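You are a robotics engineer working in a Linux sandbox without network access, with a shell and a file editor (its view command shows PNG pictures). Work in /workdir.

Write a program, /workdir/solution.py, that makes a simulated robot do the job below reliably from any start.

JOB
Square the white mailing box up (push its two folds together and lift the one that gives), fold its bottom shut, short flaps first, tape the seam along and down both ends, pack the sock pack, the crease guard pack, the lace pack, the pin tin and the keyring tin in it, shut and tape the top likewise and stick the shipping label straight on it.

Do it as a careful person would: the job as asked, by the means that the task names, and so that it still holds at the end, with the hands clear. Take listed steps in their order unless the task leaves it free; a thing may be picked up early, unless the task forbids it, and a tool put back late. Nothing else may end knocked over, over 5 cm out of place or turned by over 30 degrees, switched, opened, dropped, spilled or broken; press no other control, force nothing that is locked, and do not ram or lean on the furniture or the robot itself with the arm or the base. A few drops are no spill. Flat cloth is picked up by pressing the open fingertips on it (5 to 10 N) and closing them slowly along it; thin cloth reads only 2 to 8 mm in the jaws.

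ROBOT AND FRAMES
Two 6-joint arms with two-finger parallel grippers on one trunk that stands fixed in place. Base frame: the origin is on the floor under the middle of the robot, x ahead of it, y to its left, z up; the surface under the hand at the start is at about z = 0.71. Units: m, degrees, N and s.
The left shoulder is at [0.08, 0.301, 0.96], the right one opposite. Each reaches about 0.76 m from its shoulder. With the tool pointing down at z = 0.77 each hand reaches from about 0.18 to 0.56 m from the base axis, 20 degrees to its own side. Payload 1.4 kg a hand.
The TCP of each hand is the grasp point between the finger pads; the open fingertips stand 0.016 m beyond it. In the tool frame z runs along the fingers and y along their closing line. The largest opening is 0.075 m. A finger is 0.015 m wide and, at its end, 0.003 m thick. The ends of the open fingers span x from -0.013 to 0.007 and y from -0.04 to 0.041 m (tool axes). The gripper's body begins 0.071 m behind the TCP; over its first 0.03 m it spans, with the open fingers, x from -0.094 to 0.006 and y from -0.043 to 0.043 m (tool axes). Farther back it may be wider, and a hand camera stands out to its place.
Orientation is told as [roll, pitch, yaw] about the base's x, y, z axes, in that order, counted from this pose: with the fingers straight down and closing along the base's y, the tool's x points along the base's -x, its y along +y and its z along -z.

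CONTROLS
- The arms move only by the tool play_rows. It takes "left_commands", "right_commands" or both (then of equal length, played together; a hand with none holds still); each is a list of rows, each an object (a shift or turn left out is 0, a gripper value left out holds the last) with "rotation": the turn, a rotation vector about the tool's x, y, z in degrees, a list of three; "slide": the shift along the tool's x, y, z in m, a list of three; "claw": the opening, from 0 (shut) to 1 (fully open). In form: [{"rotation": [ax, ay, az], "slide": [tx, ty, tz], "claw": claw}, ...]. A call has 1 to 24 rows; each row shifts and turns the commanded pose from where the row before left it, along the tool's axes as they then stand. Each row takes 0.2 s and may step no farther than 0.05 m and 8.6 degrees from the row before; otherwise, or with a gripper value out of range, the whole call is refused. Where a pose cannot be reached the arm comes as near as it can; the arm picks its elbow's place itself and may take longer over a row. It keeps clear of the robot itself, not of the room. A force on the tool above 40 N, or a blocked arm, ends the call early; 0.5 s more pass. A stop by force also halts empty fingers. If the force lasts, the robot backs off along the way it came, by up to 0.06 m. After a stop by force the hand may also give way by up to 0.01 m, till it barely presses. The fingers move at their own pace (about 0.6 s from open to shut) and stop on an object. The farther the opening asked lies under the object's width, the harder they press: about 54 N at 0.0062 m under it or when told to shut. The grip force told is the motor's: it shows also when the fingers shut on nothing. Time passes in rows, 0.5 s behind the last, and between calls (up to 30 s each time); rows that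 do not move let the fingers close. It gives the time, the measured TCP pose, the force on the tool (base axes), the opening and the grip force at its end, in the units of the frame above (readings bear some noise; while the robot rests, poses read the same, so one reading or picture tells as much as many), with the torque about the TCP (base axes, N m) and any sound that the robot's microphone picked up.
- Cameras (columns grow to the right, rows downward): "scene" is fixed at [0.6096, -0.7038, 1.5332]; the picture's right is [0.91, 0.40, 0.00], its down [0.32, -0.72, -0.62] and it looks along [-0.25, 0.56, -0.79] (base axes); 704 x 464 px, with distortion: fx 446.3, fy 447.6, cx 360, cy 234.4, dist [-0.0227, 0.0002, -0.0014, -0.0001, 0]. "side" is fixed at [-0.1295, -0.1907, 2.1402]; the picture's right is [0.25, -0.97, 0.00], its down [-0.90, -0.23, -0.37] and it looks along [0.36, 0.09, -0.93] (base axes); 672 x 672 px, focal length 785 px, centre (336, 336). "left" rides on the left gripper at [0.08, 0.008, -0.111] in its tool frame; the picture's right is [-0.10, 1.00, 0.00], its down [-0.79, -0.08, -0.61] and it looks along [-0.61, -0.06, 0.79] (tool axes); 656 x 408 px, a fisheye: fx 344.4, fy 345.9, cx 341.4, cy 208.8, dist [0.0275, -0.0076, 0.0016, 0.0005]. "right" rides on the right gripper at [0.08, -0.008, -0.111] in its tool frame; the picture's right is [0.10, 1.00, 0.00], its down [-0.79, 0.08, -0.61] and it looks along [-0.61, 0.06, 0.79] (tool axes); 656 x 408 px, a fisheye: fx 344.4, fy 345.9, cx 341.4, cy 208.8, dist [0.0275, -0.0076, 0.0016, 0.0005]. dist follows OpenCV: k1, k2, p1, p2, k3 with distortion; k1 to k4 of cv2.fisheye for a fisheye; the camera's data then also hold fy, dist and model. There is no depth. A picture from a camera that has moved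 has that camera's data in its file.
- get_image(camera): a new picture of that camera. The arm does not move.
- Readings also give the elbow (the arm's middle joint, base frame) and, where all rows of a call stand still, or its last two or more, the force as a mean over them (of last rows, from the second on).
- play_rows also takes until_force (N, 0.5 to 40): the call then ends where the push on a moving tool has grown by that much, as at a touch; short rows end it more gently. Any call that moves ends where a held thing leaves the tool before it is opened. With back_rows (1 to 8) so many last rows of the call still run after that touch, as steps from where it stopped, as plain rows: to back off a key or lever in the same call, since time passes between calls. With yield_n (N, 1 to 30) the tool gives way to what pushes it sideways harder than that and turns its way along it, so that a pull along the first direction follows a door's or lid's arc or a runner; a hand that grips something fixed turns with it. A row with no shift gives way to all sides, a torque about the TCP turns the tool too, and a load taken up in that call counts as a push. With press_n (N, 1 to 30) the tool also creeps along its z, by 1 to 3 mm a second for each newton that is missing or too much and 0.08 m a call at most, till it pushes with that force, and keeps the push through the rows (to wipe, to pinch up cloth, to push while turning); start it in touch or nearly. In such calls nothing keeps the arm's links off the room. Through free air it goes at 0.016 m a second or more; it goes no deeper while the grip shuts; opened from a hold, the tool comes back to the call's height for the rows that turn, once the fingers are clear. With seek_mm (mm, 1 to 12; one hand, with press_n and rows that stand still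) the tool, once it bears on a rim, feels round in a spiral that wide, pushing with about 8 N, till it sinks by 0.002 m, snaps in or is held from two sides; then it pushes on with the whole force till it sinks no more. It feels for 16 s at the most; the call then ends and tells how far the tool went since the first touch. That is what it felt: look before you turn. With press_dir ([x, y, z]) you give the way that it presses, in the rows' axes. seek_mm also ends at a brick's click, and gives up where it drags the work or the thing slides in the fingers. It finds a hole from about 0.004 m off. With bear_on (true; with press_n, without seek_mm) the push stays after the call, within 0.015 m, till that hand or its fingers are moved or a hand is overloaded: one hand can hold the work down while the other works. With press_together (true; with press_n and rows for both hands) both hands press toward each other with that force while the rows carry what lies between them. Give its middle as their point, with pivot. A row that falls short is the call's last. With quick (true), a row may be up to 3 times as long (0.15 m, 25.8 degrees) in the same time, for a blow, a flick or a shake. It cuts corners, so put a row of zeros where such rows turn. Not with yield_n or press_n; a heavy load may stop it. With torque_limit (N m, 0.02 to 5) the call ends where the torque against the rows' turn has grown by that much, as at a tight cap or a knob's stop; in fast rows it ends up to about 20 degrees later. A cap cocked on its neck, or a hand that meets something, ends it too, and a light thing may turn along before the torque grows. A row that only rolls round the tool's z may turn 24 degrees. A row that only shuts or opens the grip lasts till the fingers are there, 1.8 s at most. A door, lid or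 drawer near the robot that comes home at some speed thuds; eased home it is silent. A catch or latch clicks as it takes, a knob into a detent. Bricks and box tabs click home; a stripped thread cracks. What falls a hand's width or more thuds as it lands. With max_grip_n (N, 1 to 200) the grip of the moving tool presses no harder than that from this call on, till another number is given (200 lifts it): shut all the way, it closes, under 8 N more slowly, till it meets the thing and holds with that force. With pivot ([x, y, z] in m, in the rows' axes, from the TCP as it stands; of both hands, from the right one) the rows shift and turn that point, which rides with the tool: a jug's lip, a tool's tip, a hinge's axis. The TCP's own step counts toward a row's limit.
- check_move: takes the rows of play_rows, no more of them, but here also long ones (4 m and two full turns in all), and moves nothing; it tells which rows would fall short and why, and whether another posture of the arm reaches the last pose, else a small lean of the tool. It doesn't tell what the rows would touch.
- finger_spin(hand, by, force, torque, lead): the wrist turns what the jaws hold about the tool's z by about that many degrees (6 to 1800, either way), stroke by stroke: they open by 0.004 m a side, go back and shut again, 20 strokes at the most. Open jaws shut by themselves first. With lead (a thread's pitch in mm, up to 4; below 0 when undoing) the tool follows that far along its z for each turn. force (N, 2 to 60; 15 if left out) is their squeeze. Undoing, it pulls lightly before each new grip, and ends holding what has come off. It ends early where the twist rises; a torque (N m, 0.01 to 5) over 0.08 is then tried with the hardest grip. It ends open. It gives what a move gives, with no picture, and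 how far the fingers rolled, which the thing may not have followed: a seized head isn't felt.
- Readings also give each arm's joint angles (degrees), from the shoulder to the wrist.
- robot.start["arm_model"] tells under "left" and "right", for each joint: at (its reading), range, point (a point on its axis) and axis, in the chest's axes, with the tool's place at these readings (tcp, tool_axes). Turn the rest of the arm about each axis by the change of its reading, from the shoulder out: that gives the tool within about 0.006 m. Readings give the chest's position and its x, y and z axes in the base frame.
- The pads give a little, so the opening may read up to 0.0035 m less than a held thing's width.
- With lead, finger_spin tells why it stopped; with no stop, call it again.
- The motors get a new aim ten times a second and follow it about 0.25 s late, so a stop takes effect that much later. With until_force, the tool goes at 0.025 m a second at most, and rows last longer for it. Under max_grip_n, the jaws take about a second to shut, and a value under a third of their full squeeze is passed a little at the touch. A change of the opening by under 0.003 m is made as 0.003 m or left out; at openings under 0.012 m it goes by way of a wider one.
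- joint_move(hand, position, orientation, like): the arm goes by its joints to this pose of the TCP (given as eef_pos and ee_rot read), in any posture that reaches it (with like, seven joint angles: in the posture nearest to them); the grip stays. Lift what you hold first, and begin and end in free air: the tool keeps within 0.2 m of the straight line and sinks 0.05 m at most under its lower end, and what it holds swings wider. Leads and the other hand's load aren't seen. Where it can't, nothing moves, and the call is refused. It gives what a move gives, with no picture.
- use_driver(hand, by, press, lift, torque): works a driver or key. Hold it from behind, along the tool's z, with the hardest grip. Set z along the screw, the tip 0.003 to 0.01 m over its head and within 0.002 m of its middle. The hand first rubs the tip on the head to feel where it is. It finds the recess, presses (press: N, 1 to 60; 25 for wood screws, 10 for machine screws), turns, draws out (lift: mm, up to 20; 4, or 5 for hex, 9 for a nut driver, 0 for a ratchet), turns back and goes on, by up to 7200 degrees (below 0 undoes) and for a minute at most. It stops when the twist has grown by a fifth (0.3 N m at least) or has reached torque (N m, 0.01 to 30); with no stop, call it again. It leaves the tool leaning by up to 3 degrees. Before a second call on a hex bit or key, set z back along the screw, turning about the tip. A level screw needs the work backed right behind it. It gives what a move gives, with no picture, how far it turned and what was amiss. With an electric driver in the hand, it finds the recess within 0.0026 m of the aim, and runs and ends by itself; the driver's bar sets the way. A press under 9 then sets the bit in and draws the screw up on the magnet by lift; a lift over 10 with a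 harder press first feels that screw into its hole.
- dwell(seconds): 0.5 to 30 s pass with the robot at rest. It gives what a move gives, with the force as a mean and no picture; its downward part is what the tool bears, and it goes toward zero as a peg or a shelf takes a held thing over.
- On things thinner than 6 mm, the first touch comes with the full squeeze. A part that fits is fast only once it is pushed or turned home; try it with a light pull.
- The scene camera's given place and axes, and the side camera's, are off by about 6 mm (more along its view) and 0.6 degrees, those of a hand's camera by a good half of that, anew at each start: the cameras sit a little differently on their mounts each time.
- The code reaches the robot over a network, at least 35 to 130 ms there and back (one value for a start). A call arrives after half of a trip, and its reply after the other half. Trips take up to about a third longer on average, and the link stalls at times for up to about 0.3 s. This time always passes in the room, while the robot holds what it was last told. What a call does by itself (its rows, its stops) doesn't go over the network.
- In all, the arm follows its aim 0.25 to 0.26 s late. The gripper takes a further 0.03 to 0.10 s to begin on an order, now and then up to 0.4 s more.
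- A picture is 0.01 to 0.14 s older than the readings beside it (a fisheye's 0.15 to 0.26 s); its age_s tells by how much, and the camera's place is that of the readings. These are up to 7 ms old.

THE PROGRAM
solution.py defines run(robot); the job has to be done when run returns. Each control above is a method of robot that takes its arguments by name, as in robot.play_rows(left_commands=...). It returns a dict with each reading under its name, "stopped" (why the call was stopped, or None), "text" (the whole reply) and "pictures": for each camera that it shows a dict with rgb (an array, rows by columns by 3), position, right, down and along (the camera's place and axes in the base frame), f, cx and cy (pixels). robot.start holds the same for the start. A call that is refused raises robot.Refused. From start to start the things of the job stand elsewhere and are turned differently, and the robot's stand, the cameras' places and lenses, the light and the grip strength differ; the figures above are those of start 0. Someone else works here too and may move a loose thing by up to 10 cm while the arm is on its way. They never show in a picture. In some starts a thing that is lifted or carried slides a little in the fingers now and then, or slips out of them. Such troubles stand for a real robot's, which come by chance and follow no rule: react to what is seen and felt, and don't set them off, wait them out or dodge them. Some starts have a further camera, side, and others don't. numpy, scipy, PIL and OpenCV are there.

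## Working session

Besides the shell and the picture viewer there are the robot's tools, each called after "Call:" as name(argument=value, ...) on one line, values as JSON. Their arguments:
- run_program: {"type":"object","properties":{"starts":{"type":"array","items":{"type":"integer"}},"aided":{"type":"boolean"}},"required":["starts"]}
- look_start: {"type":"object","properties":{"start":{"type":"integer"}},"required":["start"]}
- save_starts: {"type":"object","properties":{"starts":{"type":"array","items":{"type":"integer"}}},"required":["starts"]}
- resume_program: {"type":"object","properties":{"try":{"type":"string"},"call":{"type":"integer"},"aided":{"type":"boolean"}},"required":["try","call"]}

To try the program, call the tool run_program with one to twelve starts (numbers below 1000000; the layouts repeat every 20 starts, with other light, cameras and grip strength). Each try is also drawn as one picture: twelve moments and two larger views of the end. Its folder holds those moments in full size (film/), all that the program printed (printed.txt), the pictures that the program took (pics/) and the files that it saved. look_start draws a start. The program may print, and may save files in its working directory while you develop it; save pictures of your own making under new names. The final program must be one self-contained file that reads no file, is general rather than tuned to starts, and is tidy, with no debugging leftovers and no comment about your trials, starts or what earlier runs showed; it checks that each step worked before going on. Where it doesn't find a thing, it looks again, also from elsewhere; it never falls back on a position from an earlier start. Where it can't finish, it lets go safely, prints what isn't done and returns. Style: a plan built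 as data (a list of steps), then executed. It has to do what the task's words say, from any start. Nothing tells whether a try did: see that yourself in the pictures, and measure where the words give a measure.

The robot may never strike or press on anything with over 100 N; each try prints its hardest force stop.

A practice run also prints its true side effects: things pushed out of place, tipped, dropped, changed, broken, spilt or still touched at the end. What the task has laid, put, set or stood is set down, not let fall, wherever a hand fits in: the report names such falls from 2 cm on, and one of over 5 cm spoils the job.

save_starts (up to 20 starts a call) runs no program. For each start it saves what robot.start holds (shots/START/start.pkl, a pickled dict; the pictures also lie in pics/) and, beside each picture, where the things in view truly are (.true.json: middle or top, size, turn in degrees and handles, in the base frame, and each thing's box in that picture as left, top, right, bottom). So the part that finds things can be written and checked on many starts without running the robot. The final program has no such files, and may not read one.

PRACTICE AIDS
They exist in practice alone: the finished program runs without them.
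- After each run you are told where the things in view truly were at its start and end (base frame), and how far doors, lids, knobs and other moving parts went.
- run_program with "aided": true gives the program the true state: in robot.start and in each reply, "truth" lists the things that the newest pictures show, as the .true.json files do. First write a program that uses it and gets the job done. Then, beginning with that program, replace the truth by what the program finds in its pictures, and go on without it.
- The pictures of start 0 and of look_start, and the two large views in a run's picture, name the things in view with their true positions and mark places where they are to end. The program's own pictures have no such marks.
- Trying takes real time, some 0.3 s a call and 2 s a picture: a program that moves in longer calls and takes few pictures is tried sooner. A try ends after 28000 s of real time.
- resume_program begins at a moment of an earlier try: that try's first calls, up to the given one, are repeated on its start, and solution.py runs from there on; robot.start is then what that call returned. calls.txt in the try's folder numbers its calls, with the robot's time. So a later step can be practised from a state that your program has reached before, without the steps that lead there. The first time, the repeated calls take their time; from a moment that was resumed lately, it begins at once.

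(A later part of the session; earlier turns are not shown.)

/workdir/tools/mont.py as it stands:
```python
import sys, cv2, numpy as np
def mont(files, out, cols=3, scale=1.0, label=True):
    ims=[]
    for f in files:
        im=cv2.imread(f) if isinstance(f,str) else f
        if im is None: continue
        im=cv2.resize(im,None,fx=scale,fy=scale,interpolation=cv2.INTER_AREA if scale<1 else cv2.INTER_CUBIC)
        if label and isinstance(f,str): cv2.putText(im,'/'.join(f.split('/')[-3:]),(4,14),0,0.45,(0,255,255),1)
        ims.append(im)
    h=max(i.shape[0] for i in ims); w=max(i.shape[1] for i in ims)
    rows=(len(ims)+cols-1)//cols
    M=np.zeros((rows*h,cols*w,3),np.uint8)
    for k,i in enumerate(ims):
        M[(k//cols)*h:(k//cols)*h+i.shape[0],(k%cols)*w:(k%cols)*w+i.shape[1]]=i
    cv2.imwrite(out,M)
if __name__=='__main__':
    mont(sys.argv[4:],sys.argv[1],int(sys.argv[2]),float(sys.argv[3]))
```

```bash
cd /workdir && cat src/40_room.py src/50_moves.py src/55_square.py src/60_box.py
```

```text
# ---------------------------------------------------------------- shapes of the box, the arms and the room

CARD = 0.0035
LENGTH, WIDTH, HEIGHT, FLAP = 0.24, 0.17, 0.101, 0.085
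SHORT_SIDES, LONG_SIDES = ((1, 0), (-1, 0)), ((0, 1), (0, -1))


class Block:
    def __init__(self, pose, size):
        self.pose, self.half = pose, np.array(size, float) / 2

    def moved(self, pose):
        return Block(pose @ self.pose, 2 * self.half)

    def points(self, spacing=0.03):
        counts = 2 + (2 * self.half / spacing).astype(int)
        return self.pose(triple(*np.meshgrid(*map(np.linspace, -self.half, self.half, counts))).reshape(-1, 3))


def block_between(low, high):
    return Block(Pose((np.array(low) + high) / 2), np.array(high) - low)


def distances(blocks, points):
    """Signed distance of each point from the nearest block."""
    nearest = np.ones(points.shape[:-1])
    for block in blocks:
        beyond = np.abs((points - block.pose.p) @ block.pose.R) - block.half
        x, y, z = np.moveaxis(beyond, -1, 0)
        outside = np.sqrt(np.maximum(x, 0) ** 2 + np.maximum(y, 0) ** 2 + np.maximum(z, 0) ** 2)
        nearest = np.minimum(nearest, outside + np.minimum(np.maximum(np.maximum(x, y), z), 0))
    return nearest


class Box:
    """The mailing box. Its pose has x along the length and z from the bottom to the top, through the middle.

    A side is (±1, 0) for a short wall and (0, ±1) for a long one; an end is -1 for the bottom and 1 for the top.
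    `corner` is the angle between the walls, and a flap's angle is 0 when it is straight and 90 when it is shut."""

    def __init__(self, pose, corner=90.0):
        self.pose, self.corner = pose, corner
        self.flaps = {(side, end): 0.0 for side in SHORT_SIDES + LONG_SIDES for end in (-1, 1)}

    def at(self, pose):
        other = Box(pose, self.corner)
        other.flaps = dict(self.flaps)
        return other

    def wall(self, side):
        """The middle of a wall's inner face, with x along the wall and y outward; its length and its height."""
        across = vec(cos(self.corner), sin(self.corner), 0)
        along = across * side[0] if side[0] else -X * side[1]
        centre = side[0] * LENGTH / 2 * X + side[1] * WIDTH / 2 * across
        frame = Pose(centre, np.column_stack([-along, cross(Z, -along), Z]))
        return self.pose @ frame, WIDTH if side[0] else LENGTH, HEIGHT - 2 * CARD * abs(side[0])

    def flap(self, side, end, angle=None):
        """The middle of a flap's crease, with x along the crease, y outward and z toward the flap's edge."""
        frame, _, height = self.wall(side)
        angle = self.flaps[side, end] if angle is None else angle
        return frame @ Pose(end * height / 2 * Z, ry(90 - 90 * end) @ rx(angle))

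    def blocks(self):
        out = []
        for side in SHORT_SIDES + LONG_SIDES:
            frame, length, height = self.wall(side)
            out.append(Block(frame @ Pose(CARD / 2 * Y), (length, CARD, height)))
            out += [Block(self.flap(side, end) @ Pose((0, CARD / 2, FLAP / 2)), (length, CARD, FLAP)) for end in (-1, 1)]
        return out

    def points(self):
        return np.vstack([block.points() for block in self.blocks()])


ROBOT_BLOCKS = [block_between((-0.2, -0.38, 0.76), (0.165, 0.38, 0.87)), block_between((-0.2, -0.08, 0.7), (0.08, 0.08, 1.7))]
# Balls that fill the hand, as x, y, z in the tool's axes and a radius; a finger's y counts from its pad.
FINGER_BALLS = np.array([(-0.009, 0.001, 0.012, 0.004), (0.003, 0.001, 0.012, 0.004), (-0.014, 0.005, -0.006, 0.006),
                         (0.002, 0.005, -0.006, 0.006), (-0.027, 0.01, -0.03, 0.01), (-0.002, 0.01, -0.03, 0.01),
                         (-0.073, 0.017, -0.06, 0.014), (-0.04, 0.017, -0.06, 0.014), (-0.006, 0.017, -0.06, 0.014)])
HAND_BALLS = np.array([(x, y, -0.085, 0.016) for x in (-0.08, -0.044, -0.008) for y in (-0.03, 0.03)]
                      + [(-0.044, 0, z, 0.033) for z in (-0.11, -0.14, -0.175)] + [(0.025, 0, -0.11, 0.012), (0.08, 0, -0.111, 0.023)])
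TIP_BALLS = 8
TIP = vec(-0.003, 0, 0.016)


class Balls:
    """Balls that fill a thing: their centres, for one or many of its poses, and their radii."""

    def __init__(self, centres, radii):
        self.centres, self.radii = centres, radii

    def without_tips(self):
        return Balls(self.centres[..., TIP_BALLS:, :], self.radii[TIP_BALLS:])

    def seen_from(self, pose):
        back = pose.inverse()
        return Balls(self.centres @ np.swapaxes(back.R, -1, -2) + back.p[..., None, :], self.radii)

    def clear_of(self, blocks):
        return np.min(distances(blocks, self.centres) - self.radii, axis=-1)

    def apart_from(self, other):
        a, b = self.centres, other.centres
        squares = dot(a, a)[..., None] + dot(b, b)[..., None, :] - 2 * a @ np.swapaxes(b, -1, -2)
        return np.min(np.sqrt(np.maximum(squares, 0)) - self.radii[:, None] - other.radii, axis=(-1, -2))


def arm_balls(arm, q, width, held=None):
    """An arm from the fingertips to the elbow, with the balls of a held thing (tool axes and radius)."""
    tool, points, axes = chain(arm.hand, q + arm.offsets)
    fingers = np.repeat(FINGER_BALLS + (0, width / 2, 0, 0), 2, axis=0)
    fingers[::2, 1] *= -1
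    hand = np.vstack([fingers, HAND_BALLS] + ([] if held is None else [held]))
    elbow, wrist, neck = (points[..., k:k + 1, :] for k in (2, 3, 4))
    centres = np.concatenate([hand[:, :3] @ np.swapaxes(tool.R, -1, -2) + tool.p[..., None, :],
                              neck + 0.066 * SIDE[arm.hand] * axes[..., 4:5, :], (neck + wrist) / 2,
                              wrist + np.linspace(0, 1, 6)[:, None] * (elbow - wrist)], axis=-2)
    return Balls(centres @ arm.base.R.T + arm.base.p, np.concatenate([hand[:, 3], [0.04, 0.04], np.full(6, 0.046)]))


def touching(point, inward, R, width=0.0):
    """The tool pose whose fingertips, centred on a point of a surface, just touch that surface."""
    reach = 0.01 * np.abs(dot(R[..., 0], inward)) + (width / 2 + 0.003) * np.abs(dot(R[..., 1], inward))
    return Pose(point - rotated(R, TIP) - times(reach, inward), R)


def search(score, low, high, count=500, rounds=7):
    """The parameters between low and high with the best score, and that score. score takes rows of parameters."""
    random = np.random.default_rng(0)
    low, high = np.array(low, float), np.array(high, float)
    tried = random.uniform(low, high, (3 * count, len(low)))
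    scores = score(tried)
    for k in range(rounds):
        best = np.argsort(-scores)[:max(3, 24 >> k)]
        fresh = tried[random.choice(best, count)] + random.normal(size=(count, len(low))) * (high - low) * 0.12 * 0.68 ** k
        fresh = np.clip(fresh, low, high)
        tried, scores = np.vstack([tried[best], fresh]), np.concatenate([scores[best], score(fresh)])
    return tried[np.argmax(scores)], scores.max()


# ---------------------------------------------------------------- the workplace and free moves in it

class Bench:
    """The robot with what it knows of its workplace."""

    def __init__(self, body):
        self.body = body
        self.fixtures = []
        self.things = {}
        self.box = None
        self.held = {hand: None for hand in HANDS}

    def obstacles(self, *without):
        blocks = ROBOT_BLOCKS + self.fixtures + [b for name, thing in self.things.items() if name not in without for b in thing.blocks()]
        return blocks if 'box' in without or self.box is None else blocks + self.box.blocks()

    def balls(self, hand, q=None, width=None):
        """The arm with what it holds, where it stands unless joint angles are given."""
        arm = self.body.arms[hand]
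        return arm_balls(arm, arm.goal if q is None else q, arm.width if width is None else width, self.held[hand])

    def route(self, hand, goal, other):
        """A free path of joint angles to `goal`, straight or by way of two detours."""
        start, blocks = self.body.arms[hand].goal, self.obstacles()
        share = np.linspace(0, 1, 31)
        tents = np.array([np.interp(share, (0, 1 / 3, 2 / 3, 1), peak) for peak in ((0, 1, 0, 0), (0, 0, 1, 0))]).T

        def paths(detours):
            return start + share[:, None] * (goal - start) + tents @ detours.reshape(-1, 2, 6)

        def room(q):
            balls = self.balls(hand, q)
            return np.minimum(balls.clear_of(blocks), balls.apart_from(other) - 0.01)

        first, last = room(np.array([start, goal])) - 0.002
        wanted = np.minimum(0.025, np.minimum(first + 0.06 * share, last + 0.06 * (1 - share)))

        def score(detours):
            q = paths(detours)
            lack = np.maximum(wanted - room(q), np.maximum(-1.5 - joint_margin(q), 0) / 100).clip(0).max(axis=1)
            return -lack - np.abs(detours).mean(axis=1) * 1e-4

        detours = np.zeros(12)
        if score(detours[None])[0] < 0:
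            span = np.tile(vec(35, 40, 50, 50, 40, 40), 2)
            detours, best = search(score, -span, span, count=120)
            if best < -0.014:
                raise Failed(f'the {hand} hand finds no free way')
        path = paths(detours)[0]
        effort = np.cumsum(np.r_[0, np.max(np.abs(np.diff(path, axis=0)) / JOINT_PACE, axis=1) + 1e-6])
        at = np.linspace(0, effort[-1], int(np.ceil(effort[-1])) + 1)[1:]
        return np.column_stack([np.interp(at, effort, column) for column in path.T])

    def travel(self, targets, **options):
        """Bring the hands to poses in free air, together where they stay apart."""
        body = self.body
        goals = {hand: body.joint_path(hand, [pose])[0] for hand, pose in targets.items()}
        standing = {hand: self.balls(hand) for hand in HANDS}
        order = sorted(goals, key=lambda hand: -self.balls(hand, goals[hand]).apart_from(standing[OTHER[hand]]))
        paths = {}
        for hand in order:
            paths[hand] = self.route(hand, goals[hand], standing[OTHER[hand]])
            standing[hand] = self.balls(hand, goals[hand])
        turns = [{hand: path} for hand, path in paths.items()]
        if len(paths) == 2:
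            left, right = (self.balls(hand, stretched([body.arms[hand].goal, *paths[hand]], 30)) for hand in HANDS)
            if left.apart_from(right).min() > min(0.04, standing['left'].apart_from(standing['right']) - 0.002):
                turns = [paths]
        for moves in turns:
            if not body.play(moves, **options):
                raise Failed(f'a move through free air was stopped: {body.interrupted}')

    def retire(self, hands=HANDS):
        self.travel({hand: placed(hand, *REST) for hand in hands})


# ---------------------------------------------------------------- squaring the flat box up

def tip_at(point, R):
    return Pose(point - rotated(R, TIP), R)


class Folds:
    """The ground plan of the lying box: the origin is under the fold that stays down, y points away from the other."""

    def __init__(self, box):
        along = unit(box.pose.axis(0) * (1, 1, 0))
        corner = box.wall((0, -1))[0].p + LENGTH / 2 * along
        self.frame = Pose((*corner[:2], TABLE), rz(heading(along) - 90))

    def slide(self, by):
        self.frame = self.frame @ Pose(by * Y)

    def tool(self, y, z, tilt):
        """Shut fingers whose inner edge is at this place, the hand leaning to the left by `tilt`."""
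        R = tool_axes(-tilt)
        edge = -0.003 * R[:, 1] * (1 if y > -0.05 else -1)
        return self.frame @ tip_at(vec(0, y, z) - edge, R)

    def stop(self, tilt):
        """The left fingertips, standing on the table against the fold that stays down."""
        return self.tool(0, 0.006 * sin(tilt), tilt)

    def force(self, y, z):
        return [(TIP, self.frame.R @ vec(0, y, z))]

    @staticmethod
    def rising(angle):
        """Where the fold that gives is, when its wall has come up by this angle."""
        return vec(-LENGTH - WIDTH * cos(angle), CARD + WIDTH * sin(angle))


def tip_gap(body):
    return np.linalg.norm(body.pose('left')(TIP) - body.pose('right')(TIP))


def squeeze_folds(body, folds, far, force, tilts, **options):
    way = unit(vec(0, CARD) - far)
    body.arms['left'].pushing, body.arms['right'].pushing = folds.force(-force * way[0], -3), folds.force(*force * way)
    body.must(body.move({'left': folds.stop(tilts[0]), 'right': folds.tool(*far, tilts[1])}, step=0.008, swing=3, **options))


def part_folds(bench, folds, height):
    """Push the folds together, lifting the one that gives, until the walls part. Gives their angle.

    The fingertips' edges must bear on the middle of the folds: on the outer corners they would hold the box shut."""
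    body, span = bench.body, LENGTH + WIDTH
    folds.slide(0.006)
    beside = partial(folds.tool, -span - 0.014)
    bench.travel({'left': folds.stop(30).shifted(0.05 * Z), 'right': beside(0.05, 0)}, claw=0)
    body.move({'left': folds.stop(30).shifted(0.012 * Z), 'right': beside(0.012, 0)})
    body.settle(HANDS)
    for arm in body.arms.values():
        arm.pushing = folds.force(0, -3)
    body.move({'left': folds.stop(30), 'right': beside(0, 0)}, step=0.005, rest=1)
    height += np.clip(body.pose('right')(TIP)[2] - TABLE, -0.003, 0.003)
    note('touch', body.pose('left')(TIP)[2] - TABLE - 0.0015, body.pose('right')(TIP)[2] - TABLE) #DEV
    body.arms['right'].pushing = []
    body.move({'right': beside(height, 0)}, step=0.005)
    body.settle(['right'], 0.0007)
    body.move({'right': folds.tool(-span, height, 0)}, step=0.004)
    squeeze_folds(body, folds, vec(-span, height), 5, (30, 0), rest=1)
    lifted = vec(-span * cos(7), height + span * sin(7))
    squeeze_folds(body, folds, lifted, 6, (30, 0))
    squeeze_folds(body, folds, lifted, 7, (30, -35), rest=1)
    flat = tip_gap(body)
    for force in (11, 14, 17, 20, 23):
        squeeze_folds(body, folds, lifted, force, (30, -35), rest=3)
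        note('press', force, flat - tip_gap(body), body.arms['left'].force[1], body.arms['right'].force[1]) #DEV
        if body.arms['left'].force[1] - body.arms['right'].force[1] < 8:
            raise Failed('the fingertips slipped off the folds')
        if flat - tip_gap(body) > 0.004:
            return np.degrees(np.arccos(1 - span * (flat - tip_gap(body)) / (LENGTH * WIDTH)))
    raise Failed('the folds did not give')


def raise_walls(body, folds, start, shift):
    """Carry the fold that gives along its arc to well past square, sliding the box along by `shift`."""
    angles = np.linspace(start, 108, 8)
    for before, angle in zip(angles, angles[1:]):
        folds.slide(shift * np.diff(np.clip((before, angle), start, 80))[0] / (80 - start))
        force = np.interp(angle, (20, 40, 60, 100), (10, 7, 5, 4))
        squeeze_folds(body, folds, folds.rising(angle), force, (np.interp(angle, (40, 100), (30, 52)), np.interp(angle, (20, 90), (-35, -22))))
    body.arms['right'].pushing = folds.force(2, -10)
    body.move({'right': folds.tool(*folds.rising(108), -22)}, rest=1)
    body.arms['left'].pushing = []
    body.move({'left': folds.tool(0.07, 0.06, 52)})
    body.move({'left': folds.tool(0.17, 0.15, 52)})


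def bend_over(body, folds, start, seconds):
    """With the right fingertips on the risen fold, hold the walls far past square, so that the creases take a set."""
    arm = body.arms['right']
    arm.pushing = folds.force(1.5, -10)
    body.follow({'right': [folds.tool(*folds.rising(angle), -22) for angle in np.arange(start, 137, 3)]}, rest=1)
    note('bent', (folds.frame.inverse()(arm.pose(TIP))), arm.force) #DEV
    body.call('dwell', seconds=seconds)
    folds.slide(np.clip(folds.frame.inverse()(arm.pose(TIP))[1] - folds.rising(135)[0] + 0.003, -0.03, 0.06))
    arm.pushing = []
    body.follow({'right': [folds.tool(*folds.rising(angle) + (0, 0.002), -22) for angle in np.arange(135, 89, -4)]})
    body.move({'right': folds.tool(*folds.rising(90) + (-0.03, 0.03), -22)})


def square_box(bench, height=0.0095):
    folds = Folds(bench.box)
    angle = part_folds(bench, folds, height)
    note('parted', angle, look=1) #DEV
    raise_walls(bench.body, folds, angle, -0.08)
    note('raised', look=1) #DEV
    bend_over(bench.body, folds, 108, 16)


# ---------------------------------------------------------------- turning the box over

CLAMP_FORCE = 9.0


def resting_height(R):
    """How high the middle of the box is when it rests with these axes: on a wall, on its top flaps or on its bottom."""
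    if abs(R[2, 2]) < 0.7:
        return TABLE + WIDTH / 2 + CARD
    return TABLE + HEIGHT / 2 + (FLAP if R[2, 2] < 0 else CARD)


def grip_margin(hand, R, inward):
    """Above 0 where shut fingertips bear with their rubber; the inner finger's corner toward the camera is slippery."""
    lean, tilt = dot(R[..., 0], inward), SIDE[hand] * dot(R[..., 1], inward)
    return np.min(np.broadcast_arrays(0.4 + 0.7 * np.maximum(tilt, 0) - lean, lean + 0.6, 0.6 - np.abs(tilt)), axis=0)


def clamp_path(bench, hand, poses, share, spot):
    """Tool poses that keep the fingertips on a spot of a short wall while the box passes through `poses`."""
    arm = bench.body.arms[hand]
    end = np.sign(poses[0].axis(0)[1]) * SIDE[hand]
    blocks, own = bench.obstacles('box'), bench.box.at(Pose()).blocks()

    def tools(rows, at=slice(None)):
        first, bulge, last = rows[:, 1:].reshape(-1, 3, 2).transpose(1, 2, 0)[..., None]
        lean, tilt = first + (last - first) * share[at] + 4 * bulge * share[at] * (1 - share[at])
        R = poses[at].R @ rx(rows[:, :1]) @ ry(lean - 90 * end) @ rx(tilt)
        return touching(poses[at](spot + end * (LENGTH / 2 + CARD) * X), -end * poses[at].axis(0), R)

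    def score(rows, at=slice(None, None, 4)):
        tool = tools(rows, at)
        q = arm.roughly(tool)
        balls = bench.balls(hand, q, 0)
        margins = (joint_margin(q) / 15, balls.clear_of(blocks) / 0.02, balls.without_tips().seen_from(poses[at]).clear_of(own) / 0.012,
                   grip_margin(hand, tool.R, -end * poses[at].axis(0)) / 0.2)
        return np.min(margins, axis=(0, 2)) - np.abs(np.diff(q, axis=1)).max(axis=(1, 2)) / 300

    span = vec(180, 40, 40, 20, 20, 40, 40)
    best, margin = search(score, -span, span, count=150)
    note('clamp', hand, best, margin) #DEV
    return tools(best[None])[0]


def roll_box(bench, centre, way=1):
    """Clamp the box between both hands, tip it over by a quarter turn, just above the table, and set it down at `centre`.

    The fingertips press beside the middle, toward the face that comes up, so that the box's weight helps to turn it."""
    body, start = bench.body, bench.box.pose
    along = start.axis(0) * np.sign(start.axis(0)[1])
    axes = turn(90 * way * along) @ start.R
    goal = Pose((*centre[:2], resting_height(axes)), axes)
    share = np.r_[0, np.linspace(0, 1, 43), 1]
    steps = [start.toward(goal, s) for s in share]
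    points = bench.box.at(Pose()).points()
    heights = [TABLE - step(points)[:, 2].min() + step.p[2] + 0.006 for step in steps]
    poses = Pose([(*step.p[:2], z) for step, z in zip(steps, [start.p[2], *heights[1:-1], goal.p[2]])], np.array([step.R for step in steps]))
    paths = {hand: clamp_path(bench, hand, poses, share, axes[2] * (0, 0.045, 0.028)) for hand in HANDS}
    inward = {hand: -SIDE[hand] * along for hand in HANDS}
    bench.travel({hand: paths[hand][0].shifted(-0.02 * inward[hand]) for hand in HANDS}, claw=0)
    body.settle(HANDS)
    body.move({hand: paths[hand][0] for hand in HANDS}, step=0.008)
    for hand, arm in body.arms.items():
        arm.pushing = [(TIP, CLAMP_FORCE * inward[hand] + 0.55 * Z)]
    body.move({hand: paths[hand][0] for hand in HANDS}, rest=2)
    for part in np.array_split(np.arange(1, len(share)), 4): #DEV
        body.follow({hand: [paths[hand][k] for k in part] for hand in HANDS}); note('rolled', look=1) #DEV
    for arm in body.arms.values():
        arm.pushing = []
    body.move({hand: paths[hand][-1].shifted(-0.002 * Z) for hand in HANDS}, rest=1)
    body.move({hand: paths[hand][-1].shifted(-0.025 * inward[hand]) for hand in HANDS}, step=0.006)
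    bench.box.pose = goal
```

```bash
cd /workdir && cat dev/hooks.py dev/x12.py dev/x13.py; cat tools/build.py tools/p tools/v; cat dev/env.py
```

```text
# ================= DEV ONLY
import os,sys,pickle,time,glob,json,traceback
np.set_printoptions(precision=3,suppress=True,linewidth=200)
_G=globals()
class _P(pickle.Pickler):
    def persistent_id(s,o):
        if isinstance(o,type) and _G.get(o.__name__) is o and o.__module__==_P.__module__: return o.__name__
class _U(pickle.Unpickler):
    def persistent_load(s,n): return _G[n]
def pdump(o,f):
    with open(f,'wb') as h: _P(h).dump(o)
def pload(f):
    with open(f,'rb') as h: return _U(h).load()
class Spy:
    def __init__(s,robot):
        s.r=robot; s.start=robot.start; s.Refused=robot.Refused; s.last=robot.start; s.truth={}; s.n=0; s.note(robot.start); s.body=None; s.extra={}
        s.log='/workdir/state/%d_%d.log'%(time.time(),os.getpid())
    def __reduce__(s): return (dict,())
    def note(s,r):
        for t in r.get('truth') or []: s.truth[t['name'].replace('white mailing ','')]=t
    def __getattr__(s,name):
        f=getattr(s.r,name)
        def g(**kw):
            r=f(**kw); s.note(r); s.n+=1
            if 'time' in r:
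                s.last=r
                if s.body is not None: s.dump()
            ex={k:v for k,v in r.items() if not(k.endswith(('_eef_pos','_ee_rot','_ft_force','_ft_torque','_width','_grip_force','_joint angles','_elbow','_mean force')) or k in('stopped','text','time','truth','pictures','chest position','chest axes','taken') or 'allow a turn' in k or k=='stops so far')}
            if ex or r.get('stopped'): print('  !!',s.n,r.get('time'),name,ex,r.get('stopped'))
            return r
        return g
    def dump(s):
        import io
        b=io.BytesIO(); _P(b).dump((s.body,s.extra)); r=s.last
        with open(s.log,'ab') as h: pickle.dump((np.r_[r['left_eef_pos'],r['right_eef_pos']],r['time'],s.n,b.getvalue()),h)
def mark(body,tag): body.robot.dump(); print('== MARK',tag,'call',body.robot.n,'time',body.robot.last['time'],flush=True)
def load_state(spy):
    import io
    best=None; here=np.r_[spy.start['left_eef_pos'],spy.start['right_eef_pos']]
    for f in sorted(glob.glob('/workdir/state/*.log'))[::-1][:60]:
        with open(f,'rb') as h:
            while True:
                try: p,t,n,b=pickle.load(h)
                except Exception: break
                d=np.abs(p-here).max()+abs(t-spy.start['time'])*1e-3
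                if best is None or d<=best[0]-(0 if best[3]==f else 1e-9): best=(d,n,b,f)
        if best and best[0]<3e-4: break
    if best is None or best[0]>0.003: body,extra,n=pload(glob.glob('/workdir/state/*_t64.pkl')[0])[0],{},41; assert abs(spy.start['time']-64)<1,best and best[0]
    else: body,extra=_U(io.BytesIO(best[2])).load(); n=best[1]
    body.robot=spy; spy.n=n; spy.body=body; spy.extra=extra
    for a in body.arms.values(): a.read(spy.start)
    print('== RESUMED',n); return body,extra
def tell(body,tag='',hands=HANDS):
    for h in hands:
        a=body.arms[h]; g=body.goal(h); p=a.pose
        print('  ',tag,h[0],'at',p.p,'err mm',((p.p-g.p)*1000).round(1),'deg',turn_vector(p.R@g.R.T).round(1),'dq',(a.q-a.goal).round(1),'F',a.force,'w',a.width)
def box_truth(body,tag=''):
    T=body.robot.truth; b=T.get('box',{}); g=lambda n:'%.0f'%T['box '+n]['now'] if 'box '+n in T else '?'
    print(' ',tag,'| box',b.get('centre'),b.get('yaw'),b.get('tilt'),'sq',g('right wall'),*[e[0].upper()+':'+','.join(g(f'{w} {e} flap') for w in('left','right','front','back')) for e in('bottom','top')])
def gaze(body,hand,target,dist,az,el,px=(330,110),rolls=range(-180,180,15)):
    """tool pose that puts target at pixel px, camera at dist from target in direction az/el"""
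    arm=body.arms[hand]; d=vec(cos(az)*cos(el),sin(az)*cos(el),sin(el)); c=np.array(target)+dist*d
    b=(np.array(px)-[341,209])/345.; r=np.linalg.norm(b); ray=arm.mount.R@np.r_[b*np.sin(r)/r,np.cos(r)]
    A=axes_from(ray,X); best=None
    for ro in rolls:
        R=turn(-d*ro)@axes_from(-d,-Z if el<80 else -X)@A.T
        P=Pose(c-R@arm.mount.p,R); m=joint_margin(arm.solve(P))
        low=min(P((0,y,0.016))[2] for y in(-.04,.04)); low=min(low,*(P((-0.094,y,-0.071))[2] for y in(-.04,.04)))
        if low<0.80: m-=100
        if best is None or m>best[0]: best=(m,P,ro)
    return best
def crop(v,c,half=60,s=5,g=0.7,step=10):
    x0,y0=int(c[0]-half),int(c[1]-half)
    M=np.array([[s,0,-x0*s],[0,s,-y0*s]],float)
    im=cv2.warpAffine(cv2.cvtColor(v.rgb,cv2.COLOR_RGB2BGR),M,(2*half*s,2*half*s),flags=cv2.INTER_CUBIC); im=(255*(im/255.)**g).astype(np.uint8)
    for k in range(-(-x0//step)*step,x0+2*half,step): cv2.line(im,((k-x0)*s,0),((k-x0)*s,6),(0,255,255)); k%(2*step) or cv2.putText(im,str(k),((k-x0)*s-12,18),0,0.4,(0,255,255))
    for k in range(-(-y0//step)*step,y0+2*half,step): cv2.line(im,(0,(k-y0)*s),(6,(k-y0)*s),(0,255,255)); k%(2*step) or cv2.putText(im,str(k),(8,(k-y0)*s+4),0,0.4,(0,255,255))
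    return im,(lambda p:tuple(np.round((np.array(p)-[x0,y0])*s).astype(int).tolist()))
def tri(obs):
    A=np.zeros((3,3));b=np.zeros(3)
    for v,px in obs:
        r=v.pose.R@v.bearings(np.array(px,float)); P=np.eye(3)-np.outer(r,r); A+=P; b+=P@v.pose.p
    p=np.linalg.solve(A,b); return p,[np.linalg.norm(v.project(p)-px).round(1) for v,px in obs]
class Film(list):
    def __init__(s,body): s.body=body
    def __call__(s,n,tag=''):
        b=s.body; v=b.look(n); v.tag=tag; v.hands={h:b.pose(h) for h in HANDS}; v.truth=dict(b.robot.truth); s.append(v); pdump(list(s),'views.pkl'); return v
def est_force(body,h):
    a=body.arms[h]; tool,pts,ax=chain(h,a.q); J=cross(ax,tool(TIP)-pts); tau=(inverse(h,a.aim)-a.q)*STIFFNESS; w=1/(DEAD_BAND*STIFFNESS)
    return np.linalg.lstsq(J*w[:,None],tau*w,rcond=None)[0]
def tips(body): return ' '.join('%s %s F%s'%(h[0],body.pose(h)(TIP),est_force(body,h).round(1)) for h in HANDS)
def room0():
    card=Block(Pose((0.50,0.03,0.71),ry(32))@Pose((0.05,0,0.15)),(0.1,0.42,0.3))
    return [block_between((0.16,-1,0.6),(1,1,0.71)),card,block_between((0.2,0.2,0.7),(0.5,0.45,0.716)),block_between((0.23,0.225,0.7),(0.48,0.43,0.755)),
        block_between((0.2,-0.585,0.7),(0.55,-0.295,0.716)),block_between((0.345,-0.41,0.7),(0.455,-0.30,0.772)),block_between((0.21,-0.395,0.7),(0.52,-0.37,0.765)),block_between((0.33,-0.565,0.7),(0.45,-0.46,0.792))]+ROBOT_BLOCKS
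SIDES={'left':(1,0),'right':(-1,0),'front':(0,-1),'back':(0,1)}
def truth_box(T,guess=None,say=True):
    T={k:t for k,t in T.items()}; obs=[]; box=Box(Pose())
    for n in ('box right wall','box left wall'):
        if n in T: box.corner=180-T[n]['now']
    if 'box back wall' in T: box.corner=T['box back wall']['now']
    if guess is not None: box.flaps=dict(guess.flaps)
    for n,sd in SIDES.items():
        k='box' if n=='front' else f'box {n} wall'
        if k in T: obs.append((box.wall(sd)[0](CARD/2*Y),T[k]['centre']))
        for e,en in ((-1,'bottom'),(1,'top')):
            k=f'box {n} {en} flap'
            if k in T: box.flaps[sd,e]=T[k]['now']; obs.append((box.flap(sd,e)((0,CARD/2,FLAP/2)),T[k]['centre']))
    a,b=(np.array(v) for v in zip(*obs)); r,rs=Rotation.align_vectors(b-b.mean(0),a-a.mean(0)); R=r.as_matrix()
    box.pose=Pose(b.mean(0)-R@a.mean(0),R)
    if say: print('   box',box.pose.p,'u',R[:,0].round(2),'w',R[:,2].round(2),'yaw %.1f corner %.1f'%(heading(R[:,0]),box.corner),'fit mm %.1f/%d'%(np.abs(box.pose(a)-b).max()*1000,len(a)),*[e+':'+','.join('%.0f'%box.flaps[sd,k] for sd in SIDES.values()) for e,k in(('B',-1),('T',1))])
    return box
def see(bench,snap,tag='',cams=('scene','side')):
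    spy=bench.body.robot; spy.truth={}
    for c in cams:
        if c in spy.start['pictures'] or c in bench.body.fixed or c in HANDS: snap(c,tag)
    print(' ',tag,end=''); bench.box=truth_box(spy.truth,bench.box); return bench.box
def get_bench(spy):
    body,extra=load_state(spy)
    if 'bench' not in extra:
        b=extra['bench']=Bench(body); b.fixtures=room0()[:-2]
    return extra['bench'],body,extra
def new_bench(spy):
    body=Body(spy); spy.body=body; b=Bench(body); b.fixtures=room0()[:-2]; spy.extra['bench']=b; spy.extra['views']=None
    survey(body); return b,body,spy.extra
DEV={}
def fmt(a):
    if isinstance(a,(float,np.floating)): return '%.4g'%a
    return str(a)
def note(*a,look=0,cams=('scene',)):
    if 'snap' not in DEV: return
    print(' ',*map(fmt,a),end='' if look else '\n')
    if look:
        spy=DEV['spy']; spy.truth={}
        for c in cams: DEV['snap'](c,str(a[0]))
        try: return truth_box(spy.truth)
        except Exception as e: print(' no box',e)
def setup(robot,new=False):
    spy=Spy(robot); box0=truth_box(spy.truth,say=False) if new else None
    bench,body,extra=(new_bench if new else get_bench)(spy)
    if new: bench.box=box0
    DEV.update(spy=spy,snap=Film(body),bench=bench); return spy,bench,body,DEV['snap']
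def true_box(tag=''):
    b=DEV['bench']; return see(b,DEV['snap'],tag)
def run(robot):
    spy,bench,body,snap=setup(robot,new=True); mark(body,'surveyed')
    try: square_box(bench)
    except Failed as e: print('FAILED',e); note('x',look=1,cams=('scene','left','right')); return
    body.call('dwell',seconds=1); true_box('free'); mark(body,'squared')
    roll_box(bench,(0.335,-0.03))
    bench.retire(); true_box('end'); mark(body,'end')
def run(robot):
    spy=Spy(robot); bench,body,extra=get_bench(spy); snap=Film(body); L,R=body.arms['left'],body.arms['right']
    def th():
        r=body.call('dwell',seconds=0.5); T=spy.truth
        return T['box right wall']['now'] if 'box right wall' in T else 180-T['box back wall']['now']
    span=0.418
    def trial(tl,zl,tr,zr,lift,tr2=None,pics=False,dx=0):
        spy.truth={}; snap('scene'); box=truth_box(spy.truth,say=False); bench.box=box; f=Folds(box); f.frame=f.frame@Pose((dx,0,0))
        hover=lambda g,a,b:{'left':f.tool(0.003+g,a,tl),'right':f.tool(0.003-span-g,b,-tr)}
        body.move(hover(0.01,0.06,0.06),claw=0); body.move(hover(0.008,0.02,0.02)); body.move(hover(0.008,zl+0.002,zr),step=0.005); body.settle(HANDS,0.0008)
        body.move(hover(0,zl,zr),step=0.004,rest=1)
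        def sq(lift,F,t):
            near=vec(0.003,zl); far=vec(0.003-np.sqrt(span**2-lift**2),zr+lift); way=unit(near-far)
            L.pushing,R.pushing=f.force(-F*way[0],-0.5),f.force(*F*way)
            body.move({'left':f.tool(*near,tl),'right':f.tool(*far,-t)},step=0.008,swing=3,rest=2)
        sq(0,6,tr)
        if pics: snap('left'); snap('right')
        t2=tr if tr2 is None else tr2
        sq(lift,6,tr); sq(lift,6,t2); out=[]
        for F in (12,15,18,21):
            sq(lift,F,t2); a=th(); out.append('%d:%.0f(%.0f)'%(F,a,(L.force[1]-R.force[1])/2))
            if a>4: break
        if pics: snap('left'); snap('right')
        if a<=4:
          for F in (24,28):
            body.press_together(F,8); a=th(); out.append('p%d:%.0f(%.0f)'%(F,a,(L.force[1]-R.force[1])/2))
            if a>4: break
        print((tl,zl,tr,zr,lift,tr2),*out,'tips',*[(f.frame.inverse()(body.pose(h)(TIP))*1000).round(0) for h in HANDS],flush=True)
        sq(lift,5,t2); sq(0,4,tr); L.pushing=R.pushing=[]; body.move(hover(0.012,0.006,0.01),step=0.005); body.move(hover(0.01,0.06,0.06))
        for h in HANDS: body.take_up(h)
        if a>2.5:
            P=f.tool(-0.17,0.013,0); body.move({'left':P.shifted(0.05*Z)}); L.pushing=f.force(0,-5); body.move({'left':P},rest=2); L.pushing=[]; body.move({'left':P.shifted(0.05*Z)})
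    bench.travel({'left':placed('left',0.33,0.17,0.82),'right':placed('right',0.33,0.26,0.82)},claw=0)
    trial(25,0.002,0,0.002,0.03,pics=True)
    trial(35,0.002,0,0.002,0.03)
    trial(35,0.002,0,0.009,0.05,30,pics=True,dx=-0.02)
    trial(25,0.004,0,0.009,0.05,30,dx=-0.02)
    trial(45,0.002,0,0.008,0.05,40,dx=-0.02)
import sys,glob
parts=[open(f).read() for f in sorted(glob.glob('/workdir/src/*.py'))]
for f in sys.argv[1:]: parts.append(open('/workdir/dev/'+f).read())
open('/workdir/solution.py','w').write(''.join(parts)); compile(''.join(parts),'s','exec')
#!/bin/bash
# print latest run's output
d=$(ls -d /workdir/runs/*|tail -1); n=$(basename $d | cut -d_ -f1)
for x in /workdir/runs/${n}_*; do echo "# $x"; cut -c1-${W:-230} $x/printed.txt; done
#!/usr/bin/env python3
# tools/v cols scale idx... : montage of the latest run's saved views (views.pkl)
exec(open('/workdir/dev/env.py').read())
d=os.environ.get('R') or sorted(glob.glob('/workdir/runs/*'))[-1]
V=pload(d+'/views.pkl'); idx=[int(i) for i in sys.argv[3:]] or range(len(V)); ims=[]
for i in idx:
    im=cv2.cvtColor(V[i].rgb,cv2.COLOR_RGB2BGR); g=float(os.environ.get('G',1)); im=(255*(im/255.)**g).astype(np.uint8)
    if V[i].name in('scene','side'): im=cv2.resize(im,None,fx=408/im.shape[0],fy=408/im.shape[0],interpolation=cv2.INTER_AREA)
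    cv2.putText(im,'%d %s %s'%(i,V[i].name,getattr(V[i],'tag','')),(4,18),0,0.6,(0,255,255),2); ims.append(im)
mont(ims,'/workdir/view/a.png',int(sys.argv[1]),float(sys.argv[2])); print(len(V))
import glob,os
os.environ['OPENBLAS_NUM_THREADS']='1'
for _f in sorted(glob.glob('/workdir/src/*.py'))+['/workdir/dev/hooks.py']: exec(compile(open(_f).read(),_f,'exec'))
sys.path.insert(0,'/workdir/tools')
from mont import mont
```

View /workdir/start0/pics/000_scene.png

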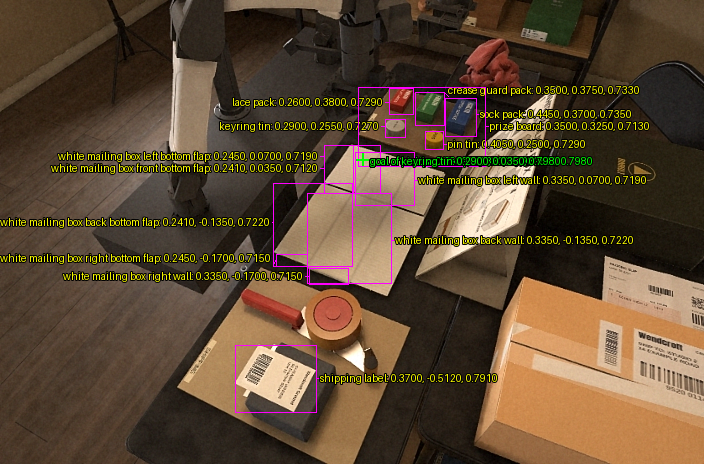

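```bash
cd /workdir && cut -c1-220 runs/038_start40/printed.txt; R=runs/038_start40 tools/v 3 0.6 4 5 6 7 8 9
```

```text
== MARK surveyed call 33 time 56.9
  touch -0.001001 -0.000164
  press 11 -0.0005893 8.4 -7.1
  press 14 0.004595 10.1 -9.1
  parted 17.48   box [ 0.337 -0.037  0.743] u [-0.  1.  0.] w [ 1.  0. -0.] yaw 90.2 corner 159.6 fit mm 0.6/8 B:0,-0,0,0 T:0,-0,0,0
  raised   box [ 0.344 -0.004  0.794] u [0.02 1.   0.  ] w [ 1.   -0.02 -0.  ] yaw 89.1 corner 70.8 fit mm 0.6/8 B:0,-0,0,0 T:0,-0,0,0
  bent [ 0.001 -0.138  0.106] [-3.  -4.4  4.8]
  free   box [ 0.342 -0.025  0.798] u [ 0.03  1.   -0.  ] w [ 1.   -0.03  0.  ] yaw 88.4 corner 86.2 fit mm 0.7/8 B:0,-0,0,0 T:0,-0,0,0
== MARK squared call 72 time 133.3
  clamp left [ 42.629  23.21   17.212  -6.936  -3.51   22.71  -19.25 ] 0.987
  clamp right [-64.828  21.04   18.101 -14.274   3.044   1.28   21.021] 1.027
  rolled   box [ 0.341 -0.032  0.846] u [0.1  0.96 0.26] w [ 0.99 -0.06 -0.15] yaw 84.3 corner 62.7 fit mm 0.7/9 B:0,-0,0,0 T:0,-0,0,0
  rolled   box [ 0.337 -0.032  0.871] u [0.15 0.96 0.24] w [ 0.92 -0.04 -0.39] yaw 81.4 corner 62.6 fit mm 0.6/9 B:0,-0,0,0 T:0,-0,0,0
  rolled   box [ 0.331 -0.045  0.799] u [0.32 0.95 0.  ] w [ 0.95 -0.32 -0.  ] yaw 71.5 corner 90.4 fit mm 0.9/9 B:0,-0,0,0 T:0,-0,0,0
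  rolled   box [ 0.334 -0.043  0.8  ] u [0.31 0.95 0.  ] w [ 0.95 -0.31 -0.02] yaw 71.7 corner 88.9 fit mm 0.8/9 B:0,-0,0,0 T:0,-0,0,4
  end   box [ 0.33  -0.068  0.796] u [ 0.33  0.95 -0.  ] w [ 0.95 -0.33 -0.02] yaw 71.0 corner 106.2 fit mm 0.7/4 B:0,1,0,0 T:0,-0,0,0
== MARK end call 94 time 171.1
10
```

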